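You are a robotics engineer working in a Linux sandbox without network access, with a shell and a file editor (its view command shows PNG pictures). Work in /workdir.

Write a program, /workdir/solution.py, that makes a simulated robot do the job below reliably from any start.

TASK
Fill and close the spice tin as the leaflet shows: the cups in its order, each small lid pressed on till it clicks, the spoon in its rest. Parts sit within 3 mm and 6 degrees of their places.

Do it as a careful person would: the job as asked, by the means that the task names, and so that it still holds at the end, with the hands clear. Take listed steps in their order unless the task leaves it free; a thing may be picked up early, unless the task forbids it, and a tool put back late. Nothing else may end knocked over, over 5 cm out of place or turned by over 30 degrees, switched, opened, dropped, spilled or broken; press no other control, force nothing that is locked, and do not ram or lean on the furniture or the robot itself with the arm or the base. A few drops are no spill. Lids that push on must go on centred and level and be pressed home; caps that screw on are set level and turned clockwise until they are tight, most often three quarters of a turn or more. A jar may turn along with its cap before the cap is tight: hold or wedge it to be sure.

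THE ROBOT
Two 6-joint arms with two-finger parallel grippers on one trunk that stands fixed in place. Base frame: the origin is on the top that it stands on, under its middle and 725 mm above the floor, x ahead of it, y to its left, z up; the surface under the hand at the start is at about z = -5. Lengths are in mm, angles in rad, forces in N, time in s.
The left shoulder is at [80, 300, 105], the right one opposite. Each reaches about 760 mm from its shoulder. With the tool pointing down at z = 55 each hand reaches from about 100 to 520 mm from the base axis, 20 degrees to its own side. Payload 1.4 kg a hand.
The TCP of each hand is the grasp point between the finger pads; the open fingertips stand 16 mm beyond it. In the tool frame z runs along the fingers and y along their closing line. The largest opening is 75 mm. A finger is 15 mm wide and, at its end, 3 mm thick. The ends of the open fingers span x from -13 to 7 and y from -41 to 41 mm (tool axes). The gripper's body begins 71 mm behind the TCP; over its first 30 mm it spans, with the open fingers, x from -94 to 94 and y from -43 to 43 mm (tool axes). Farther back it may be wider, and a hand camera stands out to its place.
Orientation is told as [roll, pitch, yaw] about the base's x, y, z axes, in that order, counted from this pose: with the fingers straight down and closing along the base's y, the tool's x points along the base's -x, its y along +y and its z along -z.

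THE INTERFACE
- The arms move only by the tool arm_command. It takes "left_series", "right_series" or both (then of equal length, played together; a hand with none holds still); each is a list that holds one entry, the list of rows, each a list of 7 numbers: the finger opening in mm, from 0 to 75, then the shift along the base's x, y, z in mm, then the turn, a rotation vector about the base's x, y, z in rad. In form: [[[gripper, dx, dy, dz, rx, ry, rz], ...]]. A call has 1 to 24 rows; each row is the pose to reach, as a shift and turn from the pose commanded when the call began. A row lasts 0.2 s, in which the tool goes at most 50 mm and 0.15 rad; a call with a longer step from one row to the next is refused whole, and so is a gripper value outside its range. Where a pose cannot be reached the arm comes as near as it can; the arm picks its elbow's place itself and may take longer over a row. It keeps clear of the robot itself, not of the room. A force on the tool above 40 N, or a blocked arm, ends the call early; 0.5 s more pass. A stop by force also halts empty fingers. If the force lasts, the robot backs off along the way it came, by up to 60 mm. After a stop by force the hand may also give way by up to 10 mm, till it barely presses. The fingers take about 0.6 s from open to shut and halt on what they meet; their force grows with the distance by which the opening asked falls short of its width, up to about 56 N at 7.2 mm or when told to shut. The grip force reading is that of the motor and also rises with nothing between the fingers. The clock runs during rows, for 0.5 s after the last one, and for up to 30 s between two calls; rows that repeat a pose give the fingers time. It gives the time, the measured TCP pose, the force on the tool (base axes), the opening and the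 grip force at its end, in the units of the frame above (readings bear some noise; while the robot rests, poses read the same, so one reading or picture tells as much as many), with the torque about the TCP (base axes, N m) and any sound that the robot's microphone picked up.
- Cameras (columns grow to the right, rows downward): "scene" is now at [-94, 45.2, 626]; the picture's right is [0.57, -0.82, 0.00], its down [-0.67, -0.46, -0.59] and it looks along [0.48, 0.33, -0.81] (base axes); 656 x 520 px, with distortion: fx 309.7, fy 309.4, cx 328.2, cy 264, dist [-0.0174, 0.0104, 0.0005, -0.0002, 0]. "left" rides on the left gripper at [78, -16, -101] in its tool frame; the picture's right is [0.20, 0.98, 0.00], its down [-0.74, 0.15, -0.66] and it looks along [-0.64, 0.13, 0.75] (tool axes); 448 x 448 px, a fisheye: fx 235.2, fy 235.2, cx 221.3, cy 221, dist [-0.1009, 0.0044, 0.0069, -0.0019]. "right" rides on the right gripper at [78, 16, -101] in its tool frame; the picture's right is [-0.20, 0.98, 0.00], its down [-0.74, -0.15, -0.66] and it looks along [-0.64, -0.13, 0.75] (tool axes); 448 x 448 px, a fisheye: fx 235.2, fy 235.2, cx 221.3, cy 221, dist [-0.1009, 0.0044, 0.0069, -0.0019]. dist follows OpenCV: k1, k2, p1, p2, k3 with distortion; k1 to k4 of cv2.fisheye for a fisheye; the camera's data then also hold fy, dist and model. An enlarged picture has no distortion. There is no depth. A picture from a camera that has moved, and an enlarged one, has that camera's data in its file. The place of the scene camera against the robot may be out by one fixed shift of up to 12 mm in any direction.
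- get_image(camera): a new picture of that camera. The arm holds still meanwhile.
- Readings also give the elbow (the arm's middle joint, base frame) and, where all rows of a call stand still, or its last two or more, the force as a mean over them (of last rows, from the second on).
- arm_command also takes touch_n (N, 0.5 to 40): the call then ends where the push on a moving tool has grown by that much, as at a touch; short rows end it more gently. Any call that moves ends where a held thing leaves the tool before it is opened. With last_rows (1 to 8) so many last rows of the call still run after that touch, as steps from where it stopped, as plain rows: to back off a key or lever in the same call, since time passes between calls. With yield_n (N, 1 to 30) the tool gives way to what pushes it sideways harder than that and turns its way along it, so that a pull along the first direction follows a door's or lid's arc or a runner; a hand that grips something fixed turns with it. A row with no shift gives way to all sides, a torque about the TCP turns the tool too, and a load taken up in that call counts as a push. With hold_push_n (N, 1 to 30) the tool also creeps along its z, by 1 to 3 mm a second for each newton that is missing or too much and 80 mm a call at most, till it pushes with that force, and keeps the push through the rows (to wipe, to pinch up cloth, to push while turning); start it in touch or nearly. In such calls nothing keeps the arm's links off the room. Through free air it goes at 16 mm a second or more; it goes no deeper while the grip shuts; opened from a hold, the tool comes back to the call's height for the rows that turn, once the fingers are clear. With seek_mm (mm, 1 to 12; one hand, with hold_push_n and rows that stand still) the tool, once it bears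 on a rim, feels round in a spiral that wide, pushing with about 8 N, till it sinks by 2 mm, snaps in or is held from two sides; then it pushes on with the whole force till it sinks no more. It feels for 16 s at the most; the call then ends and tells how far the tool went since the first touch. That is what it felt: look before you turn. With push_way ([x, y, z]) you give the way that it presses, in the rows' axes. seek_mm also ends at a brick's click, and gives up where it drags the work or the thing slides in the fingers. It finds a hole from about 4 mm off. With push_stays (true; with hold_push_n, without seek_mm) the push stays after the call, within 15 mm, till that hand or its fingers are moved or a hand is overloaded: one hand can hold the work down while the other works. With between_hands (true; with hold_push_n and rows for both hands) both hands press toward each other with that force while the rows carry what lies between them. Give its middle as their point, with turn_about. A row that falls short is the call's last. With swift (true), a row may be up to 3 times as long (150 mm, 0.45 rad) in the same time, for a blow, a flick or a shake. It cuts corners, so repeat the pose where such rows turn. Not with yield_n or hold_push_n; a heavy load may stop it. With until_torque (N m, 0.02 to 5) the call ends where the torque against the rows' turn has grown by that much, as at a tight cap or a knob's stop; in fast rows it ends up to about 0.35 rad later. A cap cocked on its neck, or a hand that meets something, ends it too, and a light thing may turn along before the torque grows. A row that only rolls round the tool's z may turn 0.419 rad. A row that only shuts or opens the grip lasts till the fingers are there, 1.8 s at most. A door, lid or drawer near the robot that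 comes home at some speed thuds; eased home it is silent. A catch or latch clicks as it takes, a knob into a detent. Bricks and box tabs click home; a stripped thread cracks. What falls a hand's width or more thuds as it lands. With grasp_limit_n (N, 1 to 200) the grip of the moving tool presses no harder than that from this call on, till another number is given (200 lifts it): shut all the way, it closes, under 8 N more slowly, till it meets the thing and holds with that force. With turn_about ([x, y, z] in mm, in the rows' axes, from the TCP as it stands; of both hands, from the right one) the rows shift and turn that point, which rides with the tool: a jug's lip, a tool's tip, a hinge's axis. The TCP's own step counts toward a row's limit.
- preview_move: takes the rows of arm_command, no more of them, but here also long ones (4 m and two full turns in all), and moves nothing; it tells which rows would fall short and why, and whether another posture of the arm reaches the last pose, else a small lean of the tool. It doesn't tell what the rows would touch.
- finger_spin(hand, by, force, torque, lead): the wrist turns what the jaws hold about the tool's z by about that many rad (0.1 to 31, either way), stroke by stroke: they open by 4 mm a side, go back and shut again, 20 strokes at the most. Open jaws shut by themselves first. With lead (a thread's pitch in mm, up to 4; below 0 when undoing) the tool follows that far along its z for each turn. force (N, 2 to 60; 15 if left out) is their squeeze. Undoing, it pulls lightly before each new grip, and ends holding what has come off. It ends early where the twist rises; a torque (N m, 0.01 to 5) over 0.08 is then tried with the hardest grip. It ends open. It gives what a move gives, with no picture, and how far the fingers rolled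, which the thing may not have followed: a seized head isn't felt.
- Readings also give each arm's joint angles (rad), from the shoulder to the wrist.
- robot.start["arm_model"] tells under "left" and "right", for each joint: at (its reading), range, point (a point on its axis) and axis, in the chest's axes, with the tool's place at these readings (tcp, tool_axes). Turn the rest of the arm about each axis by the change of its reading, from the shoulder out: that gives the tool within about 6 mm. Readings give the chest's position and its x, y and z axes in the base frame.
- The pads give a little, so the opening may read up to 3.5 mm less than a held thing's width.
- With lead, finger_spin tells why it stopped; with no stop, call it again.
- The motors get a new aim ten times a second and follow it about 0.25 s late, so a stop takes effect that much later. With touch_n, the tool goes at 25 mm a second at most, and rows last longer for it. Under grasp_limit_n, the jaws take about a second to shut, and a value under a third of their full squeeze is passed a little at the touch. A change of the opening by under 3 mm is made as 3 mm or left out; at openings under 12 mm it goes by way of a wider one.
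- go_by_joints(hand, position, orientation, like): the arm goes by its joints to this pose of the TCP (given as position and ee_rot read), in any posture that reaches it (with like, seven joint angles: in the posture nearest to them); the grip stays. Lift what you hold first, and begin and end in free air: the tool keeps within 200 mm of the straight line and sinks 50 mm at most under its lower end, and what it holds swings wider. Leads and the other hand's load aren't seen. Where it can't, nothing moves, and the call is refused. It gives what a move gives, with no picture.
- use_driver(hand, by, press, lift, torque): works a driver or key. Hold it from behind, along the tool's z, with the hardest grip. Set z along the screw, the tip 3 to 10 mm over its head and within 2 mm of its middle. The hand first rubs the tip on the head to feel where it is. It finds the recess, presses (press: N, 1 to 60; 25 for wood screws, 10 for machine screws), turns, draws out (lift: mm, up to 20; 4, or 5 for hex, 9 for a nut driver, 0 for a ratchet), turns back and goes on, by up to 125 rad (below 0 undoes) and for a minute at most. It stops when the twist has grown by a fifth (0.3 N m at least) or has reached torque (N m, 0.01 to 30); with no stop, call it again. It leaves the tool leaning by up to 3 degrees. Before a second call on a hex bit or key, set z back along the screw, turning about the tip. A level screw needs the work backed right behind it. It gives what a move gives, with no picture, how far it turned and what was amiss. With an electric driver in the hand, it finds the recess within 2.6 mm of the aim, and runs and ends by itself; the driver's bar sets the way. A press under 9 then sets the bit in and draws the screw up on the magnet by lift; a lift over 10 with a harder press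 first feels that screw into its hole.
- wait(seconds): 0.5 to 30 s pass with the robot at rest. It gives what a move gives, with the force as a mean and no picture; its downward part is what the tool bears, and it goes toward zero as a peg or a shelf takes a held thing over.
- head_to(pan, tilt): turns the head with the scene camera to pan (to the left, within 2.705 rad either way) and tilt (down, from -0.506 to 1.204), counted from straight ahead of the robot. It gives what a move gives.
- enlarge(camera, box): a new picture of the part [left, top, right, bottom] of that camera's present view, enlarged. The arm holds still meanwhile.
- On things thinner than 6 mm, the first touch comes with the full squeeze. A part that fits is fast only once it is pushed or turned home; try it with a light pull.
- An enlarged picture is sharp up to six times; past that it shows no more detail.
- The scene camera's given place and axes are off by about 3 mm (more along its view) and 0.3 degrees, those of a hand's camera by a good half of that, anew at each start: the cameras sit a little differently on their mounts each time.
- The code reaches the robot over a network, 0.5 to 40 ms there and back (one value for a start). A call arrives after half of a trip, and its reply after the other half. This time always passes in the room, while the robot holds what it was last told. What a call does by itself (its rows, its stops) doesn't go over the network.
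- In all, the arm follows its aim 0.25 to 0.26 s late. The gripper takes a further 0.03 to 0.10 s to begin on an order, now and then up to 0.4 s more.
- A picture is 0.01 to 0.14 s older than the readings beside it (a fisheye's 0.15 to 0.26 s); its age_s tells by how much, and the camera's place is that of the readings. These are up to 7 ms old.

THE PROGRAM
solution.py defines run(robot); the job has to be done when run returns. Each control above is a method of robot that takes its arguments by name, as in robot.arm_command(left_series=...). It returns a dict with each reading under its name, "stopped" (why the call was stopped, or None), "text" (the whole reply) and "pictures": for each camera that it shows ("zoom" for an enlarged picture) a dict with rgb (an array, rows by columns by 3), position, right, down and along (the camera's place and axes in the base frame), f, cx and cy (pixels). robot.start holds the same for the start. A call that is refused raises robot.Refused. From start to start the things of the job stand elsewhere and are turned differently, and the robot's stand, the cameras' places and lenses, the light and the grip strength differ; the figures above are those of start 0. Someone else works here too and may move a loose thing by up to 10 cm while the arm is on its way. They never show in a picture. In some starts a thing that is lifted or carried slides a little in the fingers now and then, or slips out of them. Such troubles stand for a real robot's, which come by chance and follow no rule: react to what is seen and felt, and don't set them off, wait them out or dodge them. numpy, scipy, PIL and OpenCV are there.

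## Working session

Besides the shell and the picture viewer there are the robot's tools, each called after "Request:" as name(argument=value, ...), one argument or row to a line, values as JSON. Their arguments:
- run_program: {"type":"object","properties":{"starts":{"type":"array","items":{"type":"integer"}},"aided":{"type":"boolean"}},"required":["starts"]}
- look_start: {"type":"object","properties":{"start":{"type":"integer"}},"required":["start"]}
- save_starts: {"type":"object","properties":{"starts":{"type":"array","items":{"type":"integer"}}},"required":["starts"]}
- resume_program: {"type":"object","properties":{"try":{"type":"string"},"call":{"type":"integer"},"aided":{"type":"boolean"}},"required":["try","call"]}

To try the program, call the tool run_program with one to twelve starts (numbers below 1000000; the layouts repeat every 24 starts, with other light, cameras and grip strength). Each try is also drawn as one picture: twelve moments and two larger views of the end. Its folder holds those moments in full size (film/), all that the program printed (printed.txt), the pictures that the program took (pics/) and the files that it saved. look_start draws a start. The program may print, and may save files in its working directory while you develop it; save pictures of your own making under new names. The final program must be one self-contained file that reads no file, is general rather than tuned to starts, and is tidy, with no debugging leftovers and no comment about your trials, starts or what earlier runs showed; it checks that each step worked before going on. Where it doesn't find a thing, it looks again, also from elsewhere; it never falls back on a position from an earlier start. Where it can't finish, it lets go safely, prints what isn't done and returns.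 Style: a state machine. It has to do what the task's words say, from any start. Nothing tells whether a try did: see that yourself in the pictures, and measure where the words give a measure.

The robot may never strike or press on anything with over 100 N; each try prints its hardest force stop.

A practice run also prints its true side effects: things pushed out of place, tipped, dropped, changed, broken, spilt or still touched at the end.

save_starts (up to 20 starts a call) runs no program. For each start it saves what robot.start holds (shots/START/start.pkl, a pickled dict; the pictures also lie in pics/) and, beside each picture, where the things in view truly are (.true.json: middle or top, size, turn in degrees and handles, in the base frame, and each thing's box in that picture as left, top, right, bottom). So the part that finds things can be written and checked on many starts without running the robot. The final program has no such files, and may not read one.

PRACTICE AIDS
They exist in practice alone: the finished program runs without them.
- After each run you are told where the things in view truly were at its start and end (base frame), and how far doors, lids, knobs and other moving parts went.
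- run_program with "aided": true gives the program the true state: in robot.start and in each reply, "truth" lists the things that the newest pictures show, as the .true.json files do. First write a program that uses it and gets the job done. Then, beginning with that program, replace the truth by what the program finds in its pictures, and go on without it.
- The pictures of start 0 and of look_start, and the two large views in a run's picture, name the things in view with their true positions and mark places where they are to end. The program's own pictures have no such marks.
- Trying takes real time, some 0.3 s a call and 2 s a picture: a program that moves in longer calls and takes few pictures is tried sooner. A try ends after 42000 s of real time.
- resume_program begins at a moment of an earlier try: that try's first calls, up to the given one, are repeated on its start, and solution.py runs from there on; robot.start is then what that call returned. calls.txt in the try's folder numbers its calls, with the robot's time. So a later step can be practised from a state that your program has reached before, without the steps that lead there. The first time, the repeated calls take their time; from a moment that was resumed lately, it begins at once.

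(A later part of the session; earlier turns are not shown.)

```bash
cd /workdir; cat src/a_geometry.py src/b_sight.py
```

```text
"""Fills and closes the spice tin as its leaflet shows.

The head camera finds the parts. One Kalman filter then keeps their poses, the errors of the arm
and the seats of both cameras, and is corrected by fitting the parts' edges to every picture.
A state machine takes each part, aligns it by sight, sets or presses it home and checks it.

Lengths are in mm and angles in rad. The work frame is the base frame with z = 0 on the mat.
The hand frame has its origin at the TCP, x away from the camera and z towards the wrist.
"""
from dataclasses import dataclass, field
from enum import Enum, auto
from itertools import product

import cv2
import numpy as np
from scipy.optimize import least_squares, linear_sum_assignment
from scipy.spatial import ConvexHull

# ---------------------------------------------------------------- rigid motions

UP = np.array([0.0, 0.0, 1.0])
DEG = np.pi / 180


def shift(x=0.0, y=0.0, z=0.0):
    pose = np.eye(4)
    pose[:3, 3] = x, y, z
    return pose


def turn(x=0.0, y=0.0, z=0.0):
    """The turn by this rotation vector."""
    pose = np.eye(4)
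    pose[:3, :3] = cv2.Rodrigues(np.array([x, y, z], float))[0]
    return pose


def motion(six):
    return shift(*six[:3]) @ turn(*six[3:])


def inverse(pose):
    back = np.eye(4)
    back[:3, :3] = pose[:3, :3].T
    back[:3, 3] = -pose[:3, 3] @ pose[:3, :3]
    return back


def carry(pose, points):
    return np.asarray(points, float) @ pose[:3, :3].T + pose[:3, 3]


def difference(target, source):
    """The shift and the rotation vector, in the outer axes, that lead from source to target."""
    spin = cv2.Rodrigues(target[:3, :3] @ source[:3, :3].T)[0].ravel()
    return np.r_[target[:3, 3] - source[:3, 3], spin]


def displaced(pose, six):
    """The pose shifted, and turned about its own origin, in the outer axes."""
    moved = turn(*six[3:]) @ pose
    moved[:3, 3] = pose[:3, 3] + six[:3]
    return moved


def heading(pose):
    return np.arctan2(-pose[0, 1], pose[1, 1])


def slant(pose):
    return np.arccos(np.clip(pose[2, 2], -1, 1))


def wrapped(angle, period=2 * np.pi):
    return (angle + period / 2) % period - period / 2


def unit(vectors):
    return vectors / (np.linalg.norm(vectors, axis=-1, keepdims=True) + 1e-12)


def circle(radius, z, count):
    angles = np.arange(count) * 2 * np.pi / count
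    return np.c_[radius * np.cos(angles), radius * np.sin(angles), np.full(count, float(z))]


# ---------------------------------------------------------------- the left arm and its hand

SHOULDER = np.array([60.0, 300.0, 105.0])
SHOULDER_OFFSET, UPPER_ARM, WRIST_DROP = 20.0, 264.0, 74.04
FOREARM, FOREARM_BEND = np.hypot(245, 60), np.arctan2(60, 245)
WRIST = np.array([44.0, 0.0, 166.3])
JOINT_RANGE = np.array([[-2.583, 3.019], [-1.536, 2.059], [0.6, 3.054],
                        [-1.536, 1.536], [0.035, 3.107], [-2.059, 2.059]])
CAMERA_SEAT = motion([-78.42, -15.28, 100.8, 1.6353, 2.0068, 0.751])
WIDE_OPEN = 75.0
TIP = -16.0


def links(q):
    """The frames of the shoulder, the elbow, the wrist's pitch joint and the hand."""
    shoulder = shift(*SHOULDER) @ turn(z=-q[0]) @ shift(x=SHOULDER_OFFSET) @ turn(y=q[1])
    elbow = shoulder @ shift(z=UPPER_ARM) @ turn(y=q[2] - FOREARM_BEND)
    pitch = elbow @ shift(z=FOREARM) @ turn(y=q[3] + FOREARM_BEND - np.pi)
    hand = pitch @ shift(z=-WRIST_DROP) @ turn(x=q[4] - np.pi / 2) @ turn(z=q[5]) @ shift(*-WRIST)
    return shoulder, elbow, pitch, hand


def joints_for(hand):
    """The joint angles for one or many poses of the hand; too far away, the elbow is straight."""
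    x, y, z = (hand[..., :3, :3] @ WRIST + hand[..., :3, 3] - SHOULDER).T
    bearing = np.arctan2(y, x)
    ahead, left, up = np.moveaxis(hand[..., :3, :3], (-2, -1), (0, 1))
    across = left * np.cos(bearing) - ahead * np.sin(bearing)
    pitch = np.arctan2(ahead[2] * np.cos(bearing) + left[2] * np.sin(bearing), up[2])
    out = np.hypot(x, y) - SHOULDER_OFFSET + WRIST_DROP * np.sin(pitch)
    high = z + WRIST_DROP * np.cos(pitch)
    cosine = (out ** 2 + high ** 2 - UPPER_ARM ** 2 - FOREARM ** 2) / (2 * UPPER_ARM * FOREARM)
    bend = np.arccos(np.clip(cosine, -1, 1))
    rise = np.arctan2(out, high) - np.arctan2(np.sin(bend), UPPER_ARM / FOREARM + np.cos(bend))
    elbow = bend + FOREARM_BEND
    return np.array([-bearing, rise, elbow, pitch + np.pi - rise - elbow,
                     np.arccos(np.clip(across[2], -1, 1)), np.arctan2(across[0], across[1])]).T


def finger_span(z):
    """The near and the far edge of a finger at this height of the hand frame."""
    return -5.2 - 0.08 * (z - TIP), 6.4 + 0.83 * (z - TIP)


def finger_points(opening, side, heights, across=2):
    """Points on the inner and the outer face of a finger at these heights of the hand frame."""
    points = []
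    for z in heights:
        thickness = np.interp(z, [TIP, 0, 12, 25, 50, 70], [2.7, 4.3, 6.3, 11.5, 27, 27])
        for x in np.linspace(*finger_span(z), across):
            points += [(x, side * opening / 2, z), (x, side * (opening / 2 + thickness), z)]
    return np.array(points)


def corners(xs, ys, zs):
    return np.array(list(product(xs, ys, zs)), float)


HAND_BODY = corners((-8, 43, 94), (-45, 0, 45), (71, 101))
HAND_CAMERA = carry(CAMERA_SEAT, corners((-14, 14), (-14, 14), (-26, 2)))


# ---------------------------------------------------------------- the parts

@dataclass
class Edge:
    """A curve on a part. A rounded one shows only where it is the part's outline."""
    points: np.ndarray
    steps: np.ndarray
    outward: np.ndarray
    rounding: np.ndarray
    weight: np.ndarray

    def seen_from(self, eye):
        """Where the points appear from there, and which of them are edges at all."""
        side = unit(np.cross(self.steps, eye - self.points))
        facing = (side * self.outward).sum(1)
        return (self.points + (self.rounding * np.sign(facing))[:, None] * side,
                (self.rounding == 0) | (np.abs(facing) > 0.7))


def edge(points, steps, outward, rounding, weight):
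    ones = np.ones(len(points))
    return Edge(points, steps * ones[:, None], unit(outward * ones[:, None]),
                rounding * ones, weight * ones)


def ring(radius, z, weight=1.0, rounding=0.0, at=(0, 0, 0), facing=1):
    points = circle(radius, 0, max(20, int(np.pi * radius)))
    steps = (np.roll(points, -1, 0) - np.roll(points, 1, 0)) / 2
    return edge(points + at + z * UP, steps, unit(points) + facing * UP, rounding, weight)


def line(start, end, weight=1.0, rounding=0.0, outward=UP):
    span = np.subtract(end, start)
    count = max(3, int(np.linalg.norm(span) / 1.5))
    points = start + np.outer(np.arange(count) + 0.5, span / count)
    return edge(points, span / count, np.array(outward, float), rounding, weight)


def joined(edges):
    return Edge(*(np.concatenate(column) for column in zip(*(vars(e).values() for e in edges))))


@dataclass(eq=False)
class Shape:
    """A kind of part, with its origin under the middle of its key circle."""
    radius: float
    height: float
    key: tuple             # radius and height of the circle by which it is found
    edges: Edge
    tubes: list            # its solid: x, inner radius, outer radius, bottom, top
    period: float = 0.0    # the turn after which it looks the same; 0 if it is round
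    marks: Edge = None     # the edges that tell its spin
    sure_match: float = 0.62


CUP_HEIGHT, FILL_HEIGHT, TIN_HEIGHT, TIN_FLOOR, TIN_INSIDE = 34.0, 24.0, 64.0, 4.0, 91.0
SMALL_PLUG, BIG_PLUG, BIG_LID_TOP = 5.0, 8.0, 12.0
STUD_CIRCLE, CUP_CIRCLE, LEAFLET_X = 34.64, 60.0, 215.0
REST_X, REST_TOP, SPOON_MIDDLE = -52.0, 16.0, -29.0


def stud_edges():
    return [ring(4.6, TIN_FLOOR + 1, 0.6, at=at) for at in circle(STUD_CIRCLE, 0, 6)]


def rest_edges():
    edges = []
    for end, (wide, long) in product((-1, 1), ((14.9, 44.3), (17.2, 46.6))):
        path = [(REST_X + x, end * y, REST_TOP)
                for x, y in ((-wide, 18), (-wide, long), (wide, long), (wide, 18))]
        edges += [line(a, b, 0.7) for a, b in zip(path, path[1:])]
    return edges


def handle_edges():
    edges = []
    for rise in (-1, 1):
        z = 5.6 + 3.8 * rise
        edges += [line((-67, 3.5 * side, z), (-14, 3.5 * side, z), 1.0, 2.0, (0, side, rise))
                  for side in (-1, 1)]
        edges.append(line((-68, -3, z), (-68, 3, z), 2.0, 2.0, (-1, 0, rise)))
    return edges


TIN = Shape(94, TIN_HEIGHT, (92.5, TIN_HEIGHT),
            joined([ring(94, 62.8, 0.7), ring(92.8, TIN_HEIGHT), ring(TIN_INSIDE, TIN_HEIGHT),
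                    ring(TIN_INSIDE, TIN_FLOOR, 0.3), *stud_edges()]),
            [(0, TIN_INSIDE, 93.2, 0, TIN_HEIGHT)], 60 * DEG, joined(stud_edges()))
CUP = Shape(29, CUP_HEIGHT, (28, CUP_HEIGHT),
            joined([ring(29, CUP_HEIGHT), ring(26.8, CUP_HEIGHT), ring(29, 30, 0.7),
                    ring(26.8, FILL_HEIGHT, 0.3), ring(29, 5, 0.5)]),
            [(0, 26.8, 29, FILL_HEIGHT, CUP_HEIGHT), (0, 0, 29, 0, FILL_HEIGHT)])
SMALL_LID = Shape(28.6, 21, (28.6, 8),
                  joined([ring(28.6, 8), ring(21.9, 8), ring(4.8, 19.2, 1.0, 2.0),
                          ring(4.7, 8.8, 0.5, 2.0, facing=-1)]),
                  [(0, 0, 28.6, SMALL_PLUG, 8), (0, 0, 6.4, 8, 20)], sure_match=0.78)
BIG_LID = Shape(95, 34, (94.5, 10.5),
                joined([ring(95, 9.5), ring(93.3, BIG_LID_TOP, 0.7), ring(11.8, 32, 1.5, 2.0),
                        *rest_edges()]),
                [(0, 0, 94, BIG_PLUG, 11), (0, 0, 13, 18, 33)], 2 * np.pi, joined(rest_edges()))
SPOON = Shape(12, 11, (11, 11),
              joined([ring(12, 11), ring(10, 11, 0.5), *handle_edges()]),
              [(0, 0, 9, 0, 10)] + [(x, 0, 4.5, 1, 10) for x in range(-64, -10, 8)],
              2 * np.pi, joined(handle_edges()), sure_match=0.7)


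SHAPES = TIN, CUP, SMALL_LID, BIG_LID, SPOON
# ---------------------------------------------------------------- pictures

class Picture:
    """An enlarged, undistorted picture and its edges."""
    BINS = 12

    def __init__(self, data, camera):
        self.camera = camera
        self.rgb = np.ascontiguousarray(data["rgb"])
        self.f = data["f"]
        self.centre = np.array([data["cx"], data["cy"]]) - 0.5
        self.size = np.array(self.rgb.shape[1::-1])
        lab = cv2.cvtColor(self.rgb.astype(np.float32) / 255, cv2.COLOR_RGB2Lab)
        self.lab = cv2.GaussianBlur(lab, (0, 0), 0.7)
        self.gx, self.gy = cv2.Scharr(self.lab, -1, 1, 0) / 32, cv2.Scharr(self.lab, -1, 0, 1) / 32
        along = (self.gx ** 2 - self.gy ** 2).sum(2)
        skew = 2 * (self.gx * self.gy).sum(2)
        angle, strength = np.arctan2(skew, along) / 2, 100 * np.sqrt(np.hypot(along, skew))
        edges = cv2.Canny((strength * np.cos(angle)).astype(np.int16),
                          (strength * np.sin(angle)).astype(np.int16), 130, 260, L2gradient=True)
        rows, columns = np.nonzero(edges)
        self.distances = np.empty((self.BINS, *edges.shape), np.float32)
        for index in range(self.BINS):
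            alike = np.abs(np.sin(angle[rows, columns] - index * np.pi / self.BINS)) < 0.3
            blank = np.ones(edges.shape, np.uint8)
            blank[rows[alike], columns[alike]] = 0
            self.distances[index] = cv2.distanceTransform(blank, cv2.DIST_L2, 3)

    def pixels(self, points):
        """The pixels of points that are given in the camera's frame."""
        return self.centre + self.f * points[..., :2] / np.maximum(points[..., 2:], 1e-3)

    def holds(self, pixels):
        return ((pixels > 3) & (pixels < self.size - 4)).all(-1)

    def colours(self, pixels):
        columns, rows = np.rint(pixels).clip(0, self.size - 1).astype(int).T
        return self.lab[rows, columns]

    def miss(self, pixels, normals, cap):
        """How far each pixel is from an edge with that normal, as a share of cap."""
        bins = np.rint(np.arctan2(normals[..., 1], normals[..., 0]) / np.pi * self.BINS)
        columns = np.rint(pixels[..., 0].clip(0, self.size[0] - 1)).astype(np.int32)
        rows = np.rint(pixels[..., 1].clip(0, self.size[1] - 1)).astype(np.int32)
        return np.minimum(self.distances[bins.astype(np.int32) % self.BINS, rows, columns] / cap, 1)

    def nearest_edge(self, pixels, normals, reach):
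        """The offset along each normal to the nearest edge across it, and that edge's strength."""
        offsets = np.arange(-np.ceil(reach) - 1, np.ceil(reach) + 1.1, 0.5)
        spots = (pixels[:, None] + offsets[:, None] * normals[:, None]).astype(np.float32)
        gx, gy = (cv2.remap(g, spots, None, cv2.INTER_CUBIC) for g in (self.gx, self.gy))
        nx, ny = normals[:, None, :1], normals[:, None, 1:]
        across = np.linalg.norm(gx * nx + gy * ny, axis=2)
        along = np.linalg.norm(gy * nx - gx * ny, axis=2)[:, 2:-2]
        before, here, after = across[:, :-4], across[:, 2:-2], across[:, 4:]
        peak = (here >= across[:, 1:-3]) & (here > across[:, 3:-1]) & (here > 1.2)
        peak &= (here > np.maximum(before, after)) & (along < here / 2)
        nudge = (before - after) / np.minimum(before - 2 * here + after, -1e-6) / 2
        found = np.where(peak, offsets[2:-2] + nudge.clip(-0.5, 0.5), 99.0)
        nearest = np.arange(len(pixels)), np.abs(found).argmin(1)
        return found[nearest], here[nearest]


def behind_tube(points, eye, tube, slack=0.25):
    """Tells for each point whether the upright tube stands between it and the eye."""
    x, inner, outer, bottom, top = tube
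    start, way = points[:, :2] - (x, 0), eye - points
    rise = np.where(np.abs(way[:, 2]) < 1e-6, 1e-6, way[:, 2])
    ends = (np.array([[bottom + slack], [top - slack]]) - points[:, 2]) / rise
    first, last = ends.min(0).clip(0, 1), ends.max(0).clip(0, 1)
    closest = (-(start * way[:, :2]).sum(1) / ((way[:, :2] ** 2).sum(1) + 1e-9)).clip(first, last)
    radii = [np.hypot(*(start + t[:, None] * way[:, :2]).T) for t in (closest, first, last)]
    return (last > first) & (radii[0] < outer - slack) & (np.maximum(*radii[1:]) > inner + slack)


def behind_hull(points, eye, planes, slack=0.8):
    """Tells for each point whether the convex body stands between it and the eye."""
    outside = points @ planes[:, :3].T + planes[:, 3] - slack
    rate = (eye - points) @ planes[:, :3].T + 1e-12
    crossing = -outside / rate
    enter = np.where(rate < 0, crossing, 0).max(1).clip(0, None)
    return enter < np.where(rate > 0, crossing, 1).min(1)


def arm_hulls(joints, hand, opening):
    """Convex bodies that cover the fingers, the hand and the arm, each as a list of planes."""
    bodies = [carry(hand, finger_points(opening, side, heights))
              for side in (-1, 1) for heights in ((TIP, 12), (12, 50, 70))]
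    bracket = np.vstack([HAND_CAMERA, corners((20, 30), (-14, 14), (120, 145))])
    bodies += [carry(hand, HAND_BODY), carry(hand, corners((10, 78), (-34, 34), (100, 200)))]
    shoulder, elbow, pitch, _ = links(joints)
    bodies += [carry(shoulder, corners((-28, 28), (-30, 30), (-60, UPPER_ARM + 30))),
               carry(elbow, corners((-25, 35), (-45, 45), (-35, 70))),
< truncated lines 349-507 >
...lf.covariance = (fit.covariance + fit.covariance.T) / 2
        for part in fit.match:
            part.known, part.unsure, part.last_heading = True, False, heading(self.pose(part))

    # Fitting edges.

    def hidden(self, points, eye, parts, change=None, by_arm=True):
        hidden = np.zeros(len(points), bool)
        middle = points.mean(0)
        way, size = unit(middle - eye), np.linalg.norm(points - middle, axis=1).max()
        for part in parts:
            pose = self.pose(part, change)
            if np.linalg.norm(np.cross(pose[:3, 3] - eye, way)) < size + part.shape.radius + 64:
                back = inverse(pose)
                for tube in part.shape.tubes:
                    hidden |= behind_tube(carry(back, points), carry(back, eye), tube)
        for planes in self.hulls if by_arm else ():
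            if (planes[:, :3] @ eye + planes[:, 3]).max() > 8:
                hidden |= behind_hull(points, eye, planes)
        return hidden

    def trace(self, picture, part, change=None):
        edges, pose = part.shape.edges, self.pose(part, change)
        camera = self.pose(picture.camera, change)
        eye = camera[:3, 3]
        points, shows = edges.seen_from(carry(inverse(pose), eye))
        shows &= ~self.hidden(carry(pose, points), eye, [part], change, by_arm=False)
        whole = edges.weight[shows].sum()
        to_camera = inverse(camera) @ pose
        pixels = picture.pixels(carry(to_camera, points))
        shows &= picture.holds(pixels)
        if shows.any():
            others = [other for other in self.known_parts() if other is not part]
            shows[shows] = ~self.hidden(carry(pose, points[shows]), eye, others, change)
        length = np.linalg.norm(picture.pixels(carry(to_camera, points + edges.steps)) - pixels,
                                axis=1)
        weight = edges.weight * np.minimum(length / 6, 1)
        return Trace(points[shows], edges.steps[shows], weight[shows],
                     edges.weight[shows].sum() / max(whole, 1))

    def projection(self, picture, part, trace, change):
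        """The trace's pixels and normals, and how the pixels move with a twist of the part."""
        pose, camera = self.pose(part, change), self.pose(picture.camera, change)
        to_camera = inverse(camera) @ pose
        seen = carry(to_camera, trace.points)
        pixels = picture.pixels(seen)
        ahead = unit(picture.pixels(carry(to_camera, trace.points + 0.05 * trace.steps)) - pixels)
        slope = (pixels - picture.centre)[:, :, None] * camera[:3, 2]
        pull = (picture.f * camera[:3, :2].T - slope) / np.maximum(seen[:, 2], 1)[:, None, None]
        flow = np.concatenate([pull, np.cross(carry(pose, trace.points)[:, None], pull)], axis=2)
        return pixels, ahead[:, ::-1] * (1, -1), flow

    def rough_change(self, picture, traces, twists):
        """Searches the six ways in which the picture is least certain for the best overlay."""
        views = [(*self.projection(picture, part, trace, None), trace.weight, twists[part])
                 for part, trace in traces.items()]
        pixels, normals, weight = (np.concatenate([view[i] for view in views]) for i in (0, 1, 3))
        flow = np.concatenate([view[2] @ view[4] for view in views])
        count = min(len(weight), 220)
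        some = np.searchsorted(np.cumsum(weight), (np.arange(count) + 0.5) / count * weight.sum())
        pixels, normals, root = pixels[some], normals[some], np.linalg.cholesky(self.covariance)
        across = np.einsum("ij,ijk->ik", normals, flow[some]) @ root
        basis = root @ np.linalg.eigh(across.T @ across)[1][:, -6:]
        moves = (flow[some] @ basis).reshape(-1, 6).T.astype(np.float32)
        doubt = np.linalg.norm(across) / np.sqrt(count)
        crowd = int(np.clip(100 * doubt, 300, 1500))
        tries = np.vstack([np.zeros(6), 1.2 * self.random.normal(size=(2 * crowd, 6))])
        for cap in np.geomspace(np.clip(doubt, 3, 12), 2, 11):
            moved = pixels + (tries.astype(np.float32) @ moves).reshape(len(tries), -1, 2)
            cost = picture.miss(moved, normals, cap).mean(1) + 0.002 * (tries ** 2).sum(1)
            best = tries[np.argsort(cost)[:max(25, crowd // 25)]]
            jitter = self.random.normal(size=(crowd, len(best))) @ (best - best.mean(0))
            tries = np.vstack([best, best[self.random.integers(len(best), size=crowd)]
                               + 0.65 * jitter / np.sqrt(len(best))])
        return basis @ best[0]

    def fit(self, picture, parts, start=None):
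        """Fits the parts' edges to the picture, leaving the filter as it is."""
        def traces_at(change):
            traces = {part: self.trace(picture, part, change) for part in parts}
            return {part: trace for part, trace in traces.items() if len(trace.points) > 8}

        camera = self.twists(picture.camera)
        twists = {part: self.twists(part) - camera for part in parts}
        prior = np.linalg.inv(self.covariance)
        match, change = dict.fromkeys(parts, 0.0), start
        if change is None:
            traces = traces_at(None)
            change = self.rough_change(picture, traces, twists) if traces else np.zeros(len(prior))
        traces = traces_at(change)
        for reach in (5, 4, 3, 2.4, 2, 2):
            information, pull = prior.copy(), -prior @ change
            for part, trace in traces.items():
                pixels, normals, flow = self.projection(picture, part, trace, change)
                offset, strength = picture.nearest_edge(pixels, normals, reach)
                weight = trace.weight * np.clip(1 - (offset / reach) ** 2, 0, 1) ** 2
                weight *= 0.5 * np.minimum(strength / 4, 1)
                rows = np.einsum("ij,ijk->ik", normals, flow)
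                information += twists[part].T @ (rows.T @ (rows * weight[:, None])) @ twists[part]
                pull += twists[part].T @ (rows.T @ (weight * offset))
                scale = np.linalg.norm(rows[:, :3], axis=1)
                near = np.abs(offset) < np.clip(0.3 * scale, 1.2, 2)
                burnt_out = ~near & (picture.colours(pixels)[:, 0] > 97)
                match[part] = np.average(near, weights=trace.weight * (1 - 0.7 * burnt_out))
            change = change + np.linalg.solve(information, pull)
        return Fit(change, np.linalg.inv(information), match)

    def picture(self, data, camera):
        """Takes in a new picture, with the pose that the robot gives for its camera."""
        given = shift(*data["position"])
        left, _, right = np.linalg.svd(np.c_[data["right"], data["down"], data["along"]])
        given[:3, :3] = left @ right
        if camera is self.hand_camera:
            self.joints = joints_for(given @ inverse(CAMERA_SEAT))
        elif not camera.known:
            camera.local, camera.known = given, True
        self.hulls = arm_hulls(self.joints, self.pose(self.hand), self.opening)
        return Picture(data, camera)

    def observe(self, picture):
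        """Corrects the filter by a picture; gives the match of the parts that it shows,
        and how much should have been in view of those that it lacks."""
        traces = {part: self.trace(picture, part) for part in self.known_parts()}
        expected = [part for part, trace in traces.items()
                    if trace.in_view > 0.15 and trace.weight.sum() > 12]
        steady = [part for part in expected if not part.unsure and part.parent is not self.hand]
        seen = {}
        if steady:
            fit = self.fit(picture, steady)
            good = [part for part in steady if fit.match[part] > self.GOOD_MATCH + 0.1]
            if good:
                fit = fit if good == steady else self.fit(picture, good, fit.change)
                self.accept(fit)
                seen.update(fit.match)
        lacking = {}
        for part in sorted(expected, key=lambda part: -traces[part].weight.sum()):
            plain = traces[part].in_view > 0.4 or traces[part].weight.sum() > 80
            if part not in seen:
                seen.update(self.fit_alone(picture, part, plain))
            if part not in seen and plain:
                lacking[part] = traces[part].in_view
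            if part in seen and part.parent is None and traces[part].in_view > self.FULL_VIEW:
                self.study(picture, part)
        return seen, lacking

    def study(self, picture, part):
        """Uses a full view of a loose part for its colour, or for a check of its spin."""
        if part.shape is CUP:
            part.colours.append(self.cup_colour(picture, part))
        if part.shape.marks and not any(other.parent is part for other in self.parts):
            spin = self.best_spin(picture, part, by=0.2)
            if spin:
                self.put(part, part.local @ turn(z=spin), spread(1, 0.2, 0.1, 3))
                self.fit_alone(picture, part)

    def fit_alone(self, picture, part, around=False):
        """Fits one part where it is expected or, if that fails, somewhere around there."""
        fit = self.fit(picture, [part])
        if around and fit.match[part] < self.GOOD_MATCH + 0.15:
            before = self.covariance.copy()
            self.fade(part, 1.0, self.ASTRAY)
            wider = self.fit(picture, [part])
            self.covariance = before
            if wider.match[part] > fit.match[part] + 0.12:
                fit = wider
        if fit.match[part] < self.GOOD_MATCH:
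            return {}
        self.accept(fit)
        return fit.match

    # Finding parts anywhere in a picture.

    def circles(self, picture, shape, floor):
        """Places on the level floor where the picture shows the shape's key circle, best first."""
        camera = self.pose(picture.camera)
        radius, height = shape.key
        grid = np.dstack(np.meshgrid(*(np.arange(0, size, 2.0) for size in picture.size)))
        rays = np.dstack([(grid - picture.centre) / picture.f, np.ones(grid.shape[:2])])
        depth = (floor + height - camera[2, 3]) / np.minimum(rays @ camera[2, :3], -0.15)
        centres = (rays * depth[..., None]).astype(np.float32)
        rim = (circle(radius, 0, 24) @ camera[:3, :3]).astype(np.float32)
        cap = np.clip(0.07 * picture.f * radius / np.abs(depth), 2.5, 8)
        cost = np.ones(depth.shape, np.float32)
        for rows in np.array_split(np.arange(len(cost)), 12):
            pixels = picture.pixels(centres[rows, :, None] + rim)
            normals = (np.roll(pixels, 1, 2) - np.roll(pixels, -1, 2))[..., ::-1] * (1, -1)
            miss = picture.miss(pixels, normals, cap[rows, :, None])
            cost[rows] = np.where(picture.holds(pixels), miss, 0.8).mean(2)
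        least = (cost == cv2.erode(cost, np.ones((7, 7)))) & (cost < 0.62)
        least &= (depth > 0) & (picture.f > 0.85 * depth)
        best = np.argsort(cost[least])[:60]
        return carry(camera, centres[least][best]) - height * UP

    def best_spin(self, picture, part, change=None, by=0.0):
        """The turn about the part's axis that fits its marks best, if it is better by so much."""
        marks, half = part.shape.marks, part.shape.period / 2
        to_camera = inverse(self.pose(picture.camera, change)) @ self.pose(part, change)

        def cost(spin):
            pose = to_camera @ turn(z=spin)
            points, shows = marks.seen_from(inverse(pose)[:3, 3])
            pixels = picture.pixels(carry(pose, points))
            ahead = picture.pixels(carry(pose, points + marks.steps)) - pixels
            miss = picture.miss(pixels, ahead[:, ::-1] * (1, -1), 4.0)
            return np.where(picture.holds(pixels), miss, 0.9)[shows].mean()

        spin = min(np.arange(-half, half, 1.5 * DEG), key=cost)
        return spin if cost(spin) < cost(0) - by else 0.0

    def cup_colour(self, picture, cup):
        """The Lab colour of the cup's spice and of its paint, which is alike."""
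        camera, pose = self.pose(picture.camera), self.pose(cup)
        rings = (10, FILL_HEIGHT), (20, FILL_HEIGHT), (29.5, 10), (29.5, 17), (29.5, 24)
        points = carry(pose, np.vstack([circle(radius, z, 30) for radius, z in rings]))
        points = points[~self.hidden(points, camera[:3, 3], self.known_parts(), by_arm=False)]
        return np.median(picture.colours(picture.pixels(carry(inverse(camera), points))), axis=0)

    def taken(self, spot, shape):
        """Tells whether a known part, or the leaflet behind the tin, stands at that spot."""
        for part in self.known_parts():
            x, y, z = carry(inverse(self.pose(part)), spot)
            if part.shape is TIN and x > LEAFLET_X:
                return True
            sizes = sorted([shape.radius, part.shape.radius])
            within = TIN in (shape, part.shape) and np.hypot(x, y) < sizes[1] - sizes[0] + 3
            level = 8 - shape.height < z < part.shape.height - 8
            if np.hypot(x, y) < sum(sizes) - 8 and level and not within:
                return True
        return False

    def try_at(self, picture, part, spot, sigma):
        """Puts the part at the spot and gives its fit there, if that leaves no doubt."""
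        self.put(part, shift(*spot) @ turn(z=part.last_heading), sigma)
        if self.trace(picture, part).in_view < 0.4:
            return None
        if part.shape.marks:
            centred = None if part.shape is SPOON else self.fit(picture, [part]).change
            part.local = part.local @ turn(z=self.best_spin(picture, part, centred))
        if self.trace(picture, part).in_view < 0.7:
            return None
        fit = self.fit(picture, [part])
        return fit if fit.match[part] > part.shape.sure_match else None

    def search(self, picture, floors, sigma):
        """Looks all over the picture for the parts that are not known, on floors of any height."""
        def missing(shape):
            return [part for part in self.parts if part.shape is shape and not part.known]

        finds = []
        for shape, floor in product(filter(missing, SHAPES), floors):
            count = 4 + sum(part.shape is shape for part in self.parts)
            spots = [spot for spot in self.circles(picture, shape, floor)
                     if not self.taken(spot, shape)]
            for spot in spots[:count]:
                fit = self.try_at(picture, missing(shape)[0], spot, sigma)
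                if fit:
                    finds.append((min(fit.match.values()), shape, spot))
        for _, shape, spot in sorted(finds, key=lambda find: -find[0]):
            if missing(shape) and not self.taken(spot, shape):
                part = missing(shape)[0]
                fit = self.try_at(picture, part, spot, sigma)
                if fit:
                    self.fade(part, 1.0, spread(30, 0, 0, 10 if shape.period else 0))
                    self.accept(self.fit(picture, [part], fit.change))
                    part.colours = [self.cup_colour(picture, part)] if shape is CUP else []
```

```bash
cd /workdir; sed -n 88,256p src/b_sight.py
```

```text
              for side in (-1, 1) for heights in ((TIP, 12), (12, 50, 70))]
    bracket = np.vstack([HAND_CAMERA, corners((20, 30), (-14, 14), (120, 145))])
    bodies += [carry(hand, HAND_BODY), carry(hand, corners((10, 78), (-34, 34), (100, 200)))]
    shoulder, elbow, pitch, _ = links(joints)
    bodies += [carry(shoulder, corners((-28, 28), (-30, 30), (-60, UPPER_ARM + 30))),
               carry(elbow, corners((-25, 35), (-45, 45), (-35, 70))),
               carry(elbow, np.vstack([corners((-85, -20), (-45, 45), (0, 60)),
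                                       corners((-30, 30), (-34, 34), (FOREARM + 30,))])),
               carry(pitch, corners((-35, 70), (-35, 35), (-105, 30))), carry(hand, bracket)]
    return [ConvexHull(body).equations for body in bodies]


# ---------------------------------------------------------------- the model of the scene

@dataclass(eq=False)
class Frame:
    """A pose that the filter keeps, relative to its parent."""
    name: str
    slot: slice
    shape: Shape = None
    parent: "Frame" = None
    local: np.ndarray = field(default_factory=lambda: np.eye(4))
    known: bool = False    # it has been found, and not been missed since
    unsure: bool = False   # it may have moved by more than the width of a rim
    last_heading: float = 0.0
    colours: list = field(default_factory=list)

    def rides_on(self, other):
        return self is other or (self.parent is not None and self.parent.rides_on(other))

    def located(self):
        return self.known and (self.parent is None or self.parent.located())


@dataclass
class Trace:
    """The points of a part's edges that a picture should show, in the part's frame."""
    points: np.ndarray
    steps: np.ndarray
    weight: np.ndarray
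    in_view: float


@dataclass
class Fit:
    """A correction of the filter, and the share of each part's edges that it explains."""
    change: np.ndarray
    covariance: np.ndarray
    match: dict


def spread(flat, high, tilt, spin):
    return np.array([flat, flat, high, tilt * DEG, tilt * DEG, spin * DEG])


class Scene:
    """An error-state Kalman filter over the arm's errors and a tree of frames."""
    ARM_SPREAD = np.r_[[0.02] * 3, [0.045] * 3, 10, 10, 8, 0.015, 0.03, 0.01, 0.012, 0.01, 0.01]
    PLAY = spread(0.8, 0.45, 0.25, 0.25)
    ASTRAY = spread(4, 3, 5, 4)
    GOOD_MATCH, FULL_VIEW = 0.55, 0.75

    def __init__(self):
        self.arm_errors = np.zeros(len(self.ARM_SPREAD))
        self.covariance = np.diag(self.ARM_SPREAD ** 2)
        self.frames, self.parts = [], []
        self.joints, self.opening = None, WIDE_OPEN
        self.random = np.random.default_rng(0)
        self.hand = self.add("hand", self.PLAY)
        self.hand.known = True
        self.hand_camera = self.add("left", spread(1.7, 2, 0.2, 0.2), self.hand, CAMERA_SEAT)
        self.head_camera = self.add("scene", spread(6, 7, 0.35, 0.35))

    def add(self, name, sigma, parent=None, local=np.eye(4)):
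        start = len(self.covariance)
        frame = Frame(name, slice(start, start + 6), parent=parent, local=local)
        self.covariance = np.pad(self.covariance, (0, 6))
        self.covariance[frame.slot, frame.slot] = np.diag(sigma ** 2)
        self.frames.append(frame)
        return frame

    def add_part(self, name, shape):
        part = self.add(name, self.ASTRAY)
        part.shape = shape
        self.parts.append(part)
        return part

    def known_parts(self):
        return [part for part in self.parts if part.located()]

    # The arm's errors: joint offsets, sag, and the pose of its foot.

    @staticmethod
    def joint_errors(errors, q):
        upper, fore = np.sin(q[..., 1:2]), np.sin(q[..., 1:2] + q[..., 2:3] - FOREARM_BEND) - 1
        return (errors[:6] + upper * [0, errors[12], 0, 0, 0, 0]
                + fore * [0, errors[13], errors[14], 0, 0, 0])

    @staticmethod
    def foot(errors):
        return shift(*SHOULDER) @ motion(errors[6:12]) @ shift(*-SHOULDER)

    def true_hand(self, joints, change=0.0):
        errors = self.arm_errors + change
        return self.foot(errors) @ links(joints + self.joint_errors(errors, joints))[-1]

    def read_joints(self, hand):
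        """What the joints read when the hand truly has this pose."""
        true = joints_for(inverse(self.foot(self.arm_errors)) @ hand @ inverse(self.hand.local))
        return true - self.joint_errors(self.arm_errors, true - self.arm_errors[:6])

    # Poses and their uncertainty.

    def pose(self, frame, change=None):
        if frame is None:
            return np.eye(4)
        local = frame.local if change is None else frame.local @ motion(change[frame.slot])
        if frame is self.hand:
            errors = 0.0 if change is None else change[:len(self.arm_errors)]
            return self.true_hand(self.joints, errors) @ local
        return self.pose(frame.parent, change) @ local

    def twists(self, frame):
        """How the frame moves, as a twist in the work frame, with each number of the state."""
        if frame is None:
            return np.zeros((6, len(self.covariance)))
        twists, pose = self.twists(frame.parent), self.pose(frame)
        axes = pose[:3, :3]
        twists[:, frame.slot] = np.block([[axes, np.cross(pose[:3, 3], axes.T).T],
                                          [0 * axes, axes]])
        if frame is self.hand:
            back = inverse(self.true_hand(self.joints))
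            for index, step in enumerate(np.eye(len(self.arm_errors)) * 1e-6):
                rate = (self.true_hand(self.joints, step) @ back - np.eye(4)) * 1e6
                twists[:, index] = *rate[:3, 3], rate[2, 1], rate[0, 2], rate[1, 0]
        return twists

    def fade(self, frame, keep, sigma):
        """Keeps that share of what is known about the frame and adds new uncertainty."""
        self.covariance[frame.slot] *= keep
        self.covariance[:, frame.slot] *= keep
        self.covariance[frame.slot, frame.slot] += np.diag(sigma ** 2)

    def loosen(self, part, sigma):
        self.fade(part, 1.0, sigma)
        part.unsure |= bool(sigma[0] > 1)

    def put(self, part, pose, sigma, parent=None):
        part.parent, part.local = parent, inverse(self.pose(parent)) @ pose
        self.fade(part, 0.0, sigma)
        part.unsure = True

    def hand_moved(self, joints, opening):
        """Takes new readings; the farther the arm went, the less is known of its play."""
        travel = 1.0 if self.joints is None else np.abs(joints - self.joints).max()
        keep = 0.85 * np.exp(-travel / 0.4)
        self.hand.local = motion(keep * difference(self.hand.local, np.eye(4)))
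        self.fade(self.hand, keep, self.PLAY * np.sqrt(1 - keep ** 2))
        self.joints, self.opening = joints, opening

    def accept(self, fit):
        self.arm_errors = self.arm_errors + fit.change[:len(self.arm_errors)]
        for frame in self.frames:
            frame.local = frame.local @ motion(fit.change[frame.slot])
        self.covariance = (fit.covariance + fit.covariance.T) / 2
        for part in fit.match:
            part.known, part.unsure, part.last_heading = True, False, heading(self.pose(part))

    # Fitting edges.
```

```bash
cd /workdir; cat src/c_plan.py src/d_robot.py
```

```text
# ---------------------------------------------------------------- choosing a grip

@dataclass
class Handling:
    """How a kind of part is held and put in its place."""
    width: float           # where it is gripped
    squeeze: float
    openings: tuple        # for coming down on it: the usual one, and the one for tight places
    stages: tuple          # the heights over its seat at which it is aligned
    grips: list            # each a cost, the hand's pose in the part's frame, and a skew
    pressed: bool = False


@dataclass
class Plan:
    """The hand's poses in the part's frame before and after closing, and the part's seat."""
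    cost: float
    reach: np.ndarray
    hold: np.ndarray
    seat: np.ndarray
    opening: float


def grip_pose(lean, x, z):
    """The hand with this lean, and the end of its fingers at x, reaching down to z."""
    return shift(x, 0, z + 5 * abs(np.sin(lean))) @ turn(y=-lean) @ shift(-0.6, 0, -TIP)


def cup_grips():
    """Grips on the cup's outside; the longer the line of contact, the better."""
    wall = np.outer(np.arange(12, CUP_HEIGHT, 0.25), UP)
    grips = []
    for lean, x, depth in product(range(0, 45, 4), np.arange(-4, 12, 1.5), (10, 12, 14, 17, 20)):
        grip = grip_pose(lean * DEG, x, CUP_HEIGHT - depth)
        across, _, high = carry(inverse(grip), wall).T
        near, far = finger_span(high)
        inside = np.clip(np.minimum(across - near, far - across) / 2 - 0.5, 0, 1) * (high > TIP)
        contact = 0.25 * inside.sum()
        if contact > 5:
            grips.append((25 / contact + (lean / 50) ** 2, grip, 0.0))
    return grips


def small_lid_grips():
    return [(((lean - 8) / 20) ** 2, grip_pose(lean * DEG, 0.05 * lean - 1, 9.5), 0.0)
            for lean in range(0, 41, 4)]


def big_lid_grips():
    return [(((lean - 15) / 20) ** 2, turn(z=spin * DEG) @ grip_pose(lean * DEG, 0, 16), 0.0)
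            for lean, spin in product(range(0, 41, 5), range(0, 360, 10))]


def spoon_grips():
    """Far away, the fingers close askew on the handle, which turns the spoon square to them."""
    return [(((lean - 15) / 25) ** 2 + (skew / 15) ** 2 + ((x + 32) / 20) ** 2,
             shift(x) @ turn(z=way) @ grip_pose(lean * DEG, 0, 2), skew * DEG)
            for lean, skew, x, way in product(range(5, 46, 5), range(-40, 41, 5),
                                              (-32, -42, -52), (0, np.pi))]


HANDLING = {
    CUP: Handling(58, 22, (WIDE_OPEN, 62), (38, 9), cup_grips()),
    SMALL_LID: Handling(14, 45, (40, 24), (9,), small_lid_grips(), pressed=True),
    BIG_LID: Handling(28, 50, (60, 40), (30, 12), big_lid_grips(), pressed=True),
    SPOON: Handling(11, 22, (40, 19), (8,), spoon_grips()),
}
LOW_LIFT, CLEAR_AIR = 48.0, 14.0
SPINS = np.array([turn(z=spin * DEG) for spin in range(0, 360, 5)])
OWN_COLUMNS = (SHOULDER[:2], 80.0), ((0, 0), 60.0)


def joint_margin(joints):
    return np.minimum(joints - JOINT_RANGE[:, 0], JOINT_RANGE[:, 1] - joints).min(-1)


def carry_many(poses, points):
    return points @ poses[..., :3, :3].swapaxes(-1, -2) + poses[..., None, :3, 3]


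def own_clearance(scene, hands):
    """How far the hand stays from the arm's foot and from the head's pole."""
    hands = inverse(scene.foot(scene.arm_errors)) @ hands
    points = carry_many(hands, np.vstack([HAND_BODY, HAND_CAMERA]))[..., :2]
    return np.min([np.linalg.norm(points - middle, axis=-1).min(-1) - radius
                   for middle, radius in OWN_COLUMNS], axis=0)


class Site:
    """The surroundings of a place where the hand comes straight down."""

    def __init__(self, scene, pose, apart_from, rise):
        self.scene, self.pose, self.rise = scene, pose, rise
        self.tubes = []
        self.to_tin = inverse(scene.pose(scene.parts[0]))
        for part in scene.known_parts():
            where = scene.pose(part)
            if part is not apart_from and np.linalg.norm((where - pose)[:2, 3]) < 260:
                self.tubes += [(carry(where, (x, 0, top)), inner or -np.inf, outer)
                               for x, inner, outer, _, top in part.shape.tubes]

    def clearance(self, points):
        """The least gap between each set of points and the parts around."""
        gap = np.full(len(points), 99.0)
        span = np.linalg.norm(points[..., :2] - self.pose[:2, 3], axis=-1).max()
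        for top, inner, outer in self.tubes:
            low = points[:, points[..., 2].min(0) < top[2] + 12] - top
            if low.size and np.linalg.norm(top[:2] - self.pose[:2, 3]) < span + outer + 12:
                radius = np.hypot(low[..., 0], low[..., 1])
                beside = np.maximum(inner - radius, radius - outer)
                gap = np.minimum(gap, np.maximum(beside, low[..., 2]).min(1))
        return gap

    def blindness(self, hands):
        """How much of the place under the fingers the tin's wall hides from the camera."""
        cameras = carry(self.to_tin, (hands @ CAMERA_SEAT)[:, :3, 3])
        tips = carry(self.to_tin, carry_many(hands, TIP * UP[None]).mean((0, 1)))
        return np.mean([behind_tube(cameras, tips + z * UP, TIN.tubes[0])
                        for z in range(-30, 10, 5)], axis=0)

    def costs(self, grips, opening):
        """What it costs to have the hand at each of these poses of the site's frame."""
        hands = self.pose @ grips
        both = np.concatenate([hands, shift(z=self.rise) @ hands])
        margin = joint_margin(self.scene.read_joints(both)).reshape(2, -1).min(0)
        own = own_clearance(self.scene, hands)
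        fingers = np.vstack([finger_points(opening, side, (-16, -13, -10, -7, -4, 0, 5, 12, 20, 30),
                                           5) for side in (-1, 1)])
        gap = np.minimum(self.clearance(carry_many(hands, fingers)),
                         self.clearance(carry_many(hands, HAND_CAMERA)) - 6)
        costs = (((0.16 - margin).clip(0) / 0.08) ** 2 + ((15 - own).clip(0) / 8) ** 2
                 + 6 * np.exp(-gap / 1.5) + (joints_for(hands)[:, 5] / 2.5) ** 2
                 + 2 * self.blindness(hands))
        return np.where((margin > 0.02) & (own > 0) & (gap > -1.5), costs, np.inf)


def plan_grip(scene, part, base, seat, rise):
    """The best way to take the part and to set it on the base's seat, or None."""
    handling = HANDLING[part.shape]
    source = Site(scene, scene.pose(part), part, LOW_LIFT)
    target = Site(scene, scene.pose(base) @ seat, part, rise)
    spins = SPINS[:1] if part.shape.period else SPINS
    best = None
    for cost, grip, skew in sorted(handling.grips, key=lambda grip: grip[0]):
        bound = best.cost if best else np.inf
        if cost >= bound:
            break
        placing = cost + target.costs(spins @ grip, handling.openings[1])
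        reach = displaced(grip, np.r_[0, 0, 0, 0, 0, skew])
        reach[:3, 3] += carry(grip, TIP * UP) - carry(reach, TIP * UP)
        for extra, opening in enumerate(handling.openings):
            if placing.min() + extra < bound:
                costs = placing.min() + extra + source.costs(spins @ reach, opening)
                if costs.min() < bound:
                    spin, bound = spins[costs.argmin()], costs.min()
                    best = Plan(bound, spin @ reach, spin @ grip,
                                seat @ spins[placing.argmin()] @ inverse(spin), opening)
    return best
# ---------------------------------------------------------------- moving and looking

class Setback(Exception):
    """A step did not go as it should."""


class Arm:
    """Moves the left hand to true poses. Every move counts from the pose that is read."""
    SWIFT, GENTLE, SLOW = 42.0, 20.0, 7.0
    ROW_TURN = 0.135
    ROWS = 22

    def __init__(self, robot, scene):
        self.robot, self.scene = robot, scene
        self.asked_opening = WIDE_OPEN
        self.clicked = False
        self.take(robot.start)

    def take(self, reply):
        roll, pitch, yaw = reply["left_ee_rot"]
        read = shift(*reply["left_position"]) @ turn(z=yaw) @ turn(y=pitch) @ turn(x=roll)
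        self.scene.hand_moved(joints_for(read), reply["left_opening"])
        self.push = reply["left_ft_force"][2]

    def pose(self):
        return self.scene.pose(self.scene.hand)

    def command(self, steps, **options):
        rows = [[float(self.asked_opening), *map(float, step)] for step in steps]
        try:
            reply = self.robot.arm_command(left_series=[rows], **options)
        except self.robot.Refused as refusal:
            raise Setback(f"a move was refused: {refusal}") from refusal
        self.take(reply)
        self.clicked |= "click" in reply["text"].lower()
        if reply["stopped"] or "out of reach" in reply["text"]:
            raise Setback(f"a move ended early: {reply['stopped'] or 'out of reach'}")

    def set_fingers(self, opening, squeeze=None):
        wait = 2 + int(abs(opening - self.scene.opening) / 25)
        self.asked_opening = opening
        self.command(np.zeros((wait, 6)), **({"grasp_limit_n": squeeze} if squeeze else {}))

    def paced(self, path, pace):
        """One pose for each row along the path, starting and ending at half the pace."""
        steps = np.array([difference(b, a) for a, b in zip(path, path[1:])])
        lengths = np.maximum(np.linalg.norm(steps[:, :3], axis=1) / pace,
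                             np.linalg.norm(steps[:, 3:], axis=1) / self.ROW_TURN) + 1e-9
        count = int(np.ceil(lengths.sum()))
        shares = np.r_[(np.arange(count) + 0.5) / count, 1] if lengths.sum() > 0.5 else [1]
        marks = np.interp(shares, np.r_[0, lengths.cumsum()] / lengths.sum(), range(len(path)))
        indices = np.minimum(marks.astype(int), len(steps) - 1)
        return [displaced(path[i], (mark - i) * steps[i]) for i, mark in zip(indices, marks)]

    def follow(self, *legs):
        """Goes along the legs, each a list of poses and a pace, and comes to rest."""
        rows = [links(self.scene.joints)[-1]]
        for poses, pace in legs:
            path = [links(self.scene.read_joints(pose))[-1] for pose in poses]
            rows += self.paced(rows[-1:] + path, pace)
        while len(rows) > 1:
            steps = [difference(row, rows[0]) for row in rows[1:self.ROWS + 1]]
            rows = rows[len(steps):]
            self.command(steps + steps[-1:] * (2 if len(rows) == 1 else 0))

    def go(self, pose, pace=GENTLE):
        self.follow(([pose], pace))

    def raised(self, pose, height):
        """The pose lifted to that height, or as near to it as the arm reaches."""
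        poses = np.array([shift(z=rise) @ pose
                          for rise in np.linspace(max(height - pose[2, 3], 0), 0, 30)])
        in_reach = joint_margin(self.scene.read_joints(poses)) > 0.03
        return poses[in_reach.argmax()] if in_reach.any() else pose

    def swing(self, start, end, height):
        """A way round the arm's foot from start to end, at that height where the arm reaches it."""
        joints = joints_for(np.array([start, end]))
        offsets = np.array([start[:3, 3], end[:3, 3]]) - SHOULDER
        polar = np.c_[np.hypot(*offsets[:, :2].T), np.arctan2(offsets[:, 1], offsets[:, 0])]
        poses = []
        for share in np.linspace(0, 1, 17)[1:-1]:
            mix = np.array([1 - share, share])
            pose, (radius, bearing) = links(mix @ joints)[-1], mix @ polar
            outward = turn(z=bearing)[:3, 0]
            pose[:3, 3] = SHOULDER + radius * outward + (offsets[:, 2].min() - 5) * UP
            while own_clearance(self.scene, pose) < 6:
                pose[:3, 3] += 3 * outward
            poses.append(self.raised(pose, max(height, mix @ offsets[:, 2] + SHOULDER[2])))
        return poses + [end]

    def travel(self, goal, height):
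        """Goes straight up, across with the TCP at that height or more, and straight down."""
        start, end = self.raised(self.pose(), height), self.raised(goal, height)
        self.follow(([start], self.GENTLE), (self.swing(start, end, height), self.SWIFT),
                    ([goal], self.GENTLE))


class Eyes:
    """Takes enlarged pictures with the hand's and the head's camera."""
    HEAD = {"pan": 0.5, "tilt": 0.95}

    def __init__(self, robot, scene):
        self.robot, self.scene = robot, scene
        robot.head_to(**self.HEAD)
        self.whole = robot.get_image(camera="scene")["pictures"]["scene"]

    def enlarged(self, camera, box):
        data = self.robot.enlarge(camera=camera.name, box=box)["pictures"]["zoom"]
        return self.scene.picture(data, camera)

    def from_hand(self):
        """A picture that reaches from straight under the camera to beyond the fingertips."""
        top = int(min(55 + 2.5 * slant(self.scene.pose(self.scene.hand)) / DEG, 120))
        return self.enlarged(self.scene.hand_camera, [100, top, 340, top + 225])

    def from_head(self, point, radius):
        """A picture of all that lies within the radius of the point."""
        whole = self.whole
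        x, y, depth = (np.subtract(point, whole["position"]) @ whole[axis]
                       for axis in ("right", "down", "along"))
        half = whole["f"] * radius / depth * np.hypot(1, np.array([x, y]) / depth)
        middle = np.array([whole["cx"], whole["cy"]]) + whole["f"] * np.array([x, y]) / depth
        middle = middle.clip(half, np.array(whole["rgb"].shape[1::-1]) - half - 1)
        box = [int(value) for value in (*(middle - half), *(middle + half))]
        return self.enlarged(self.scene.head_camera, box)
```

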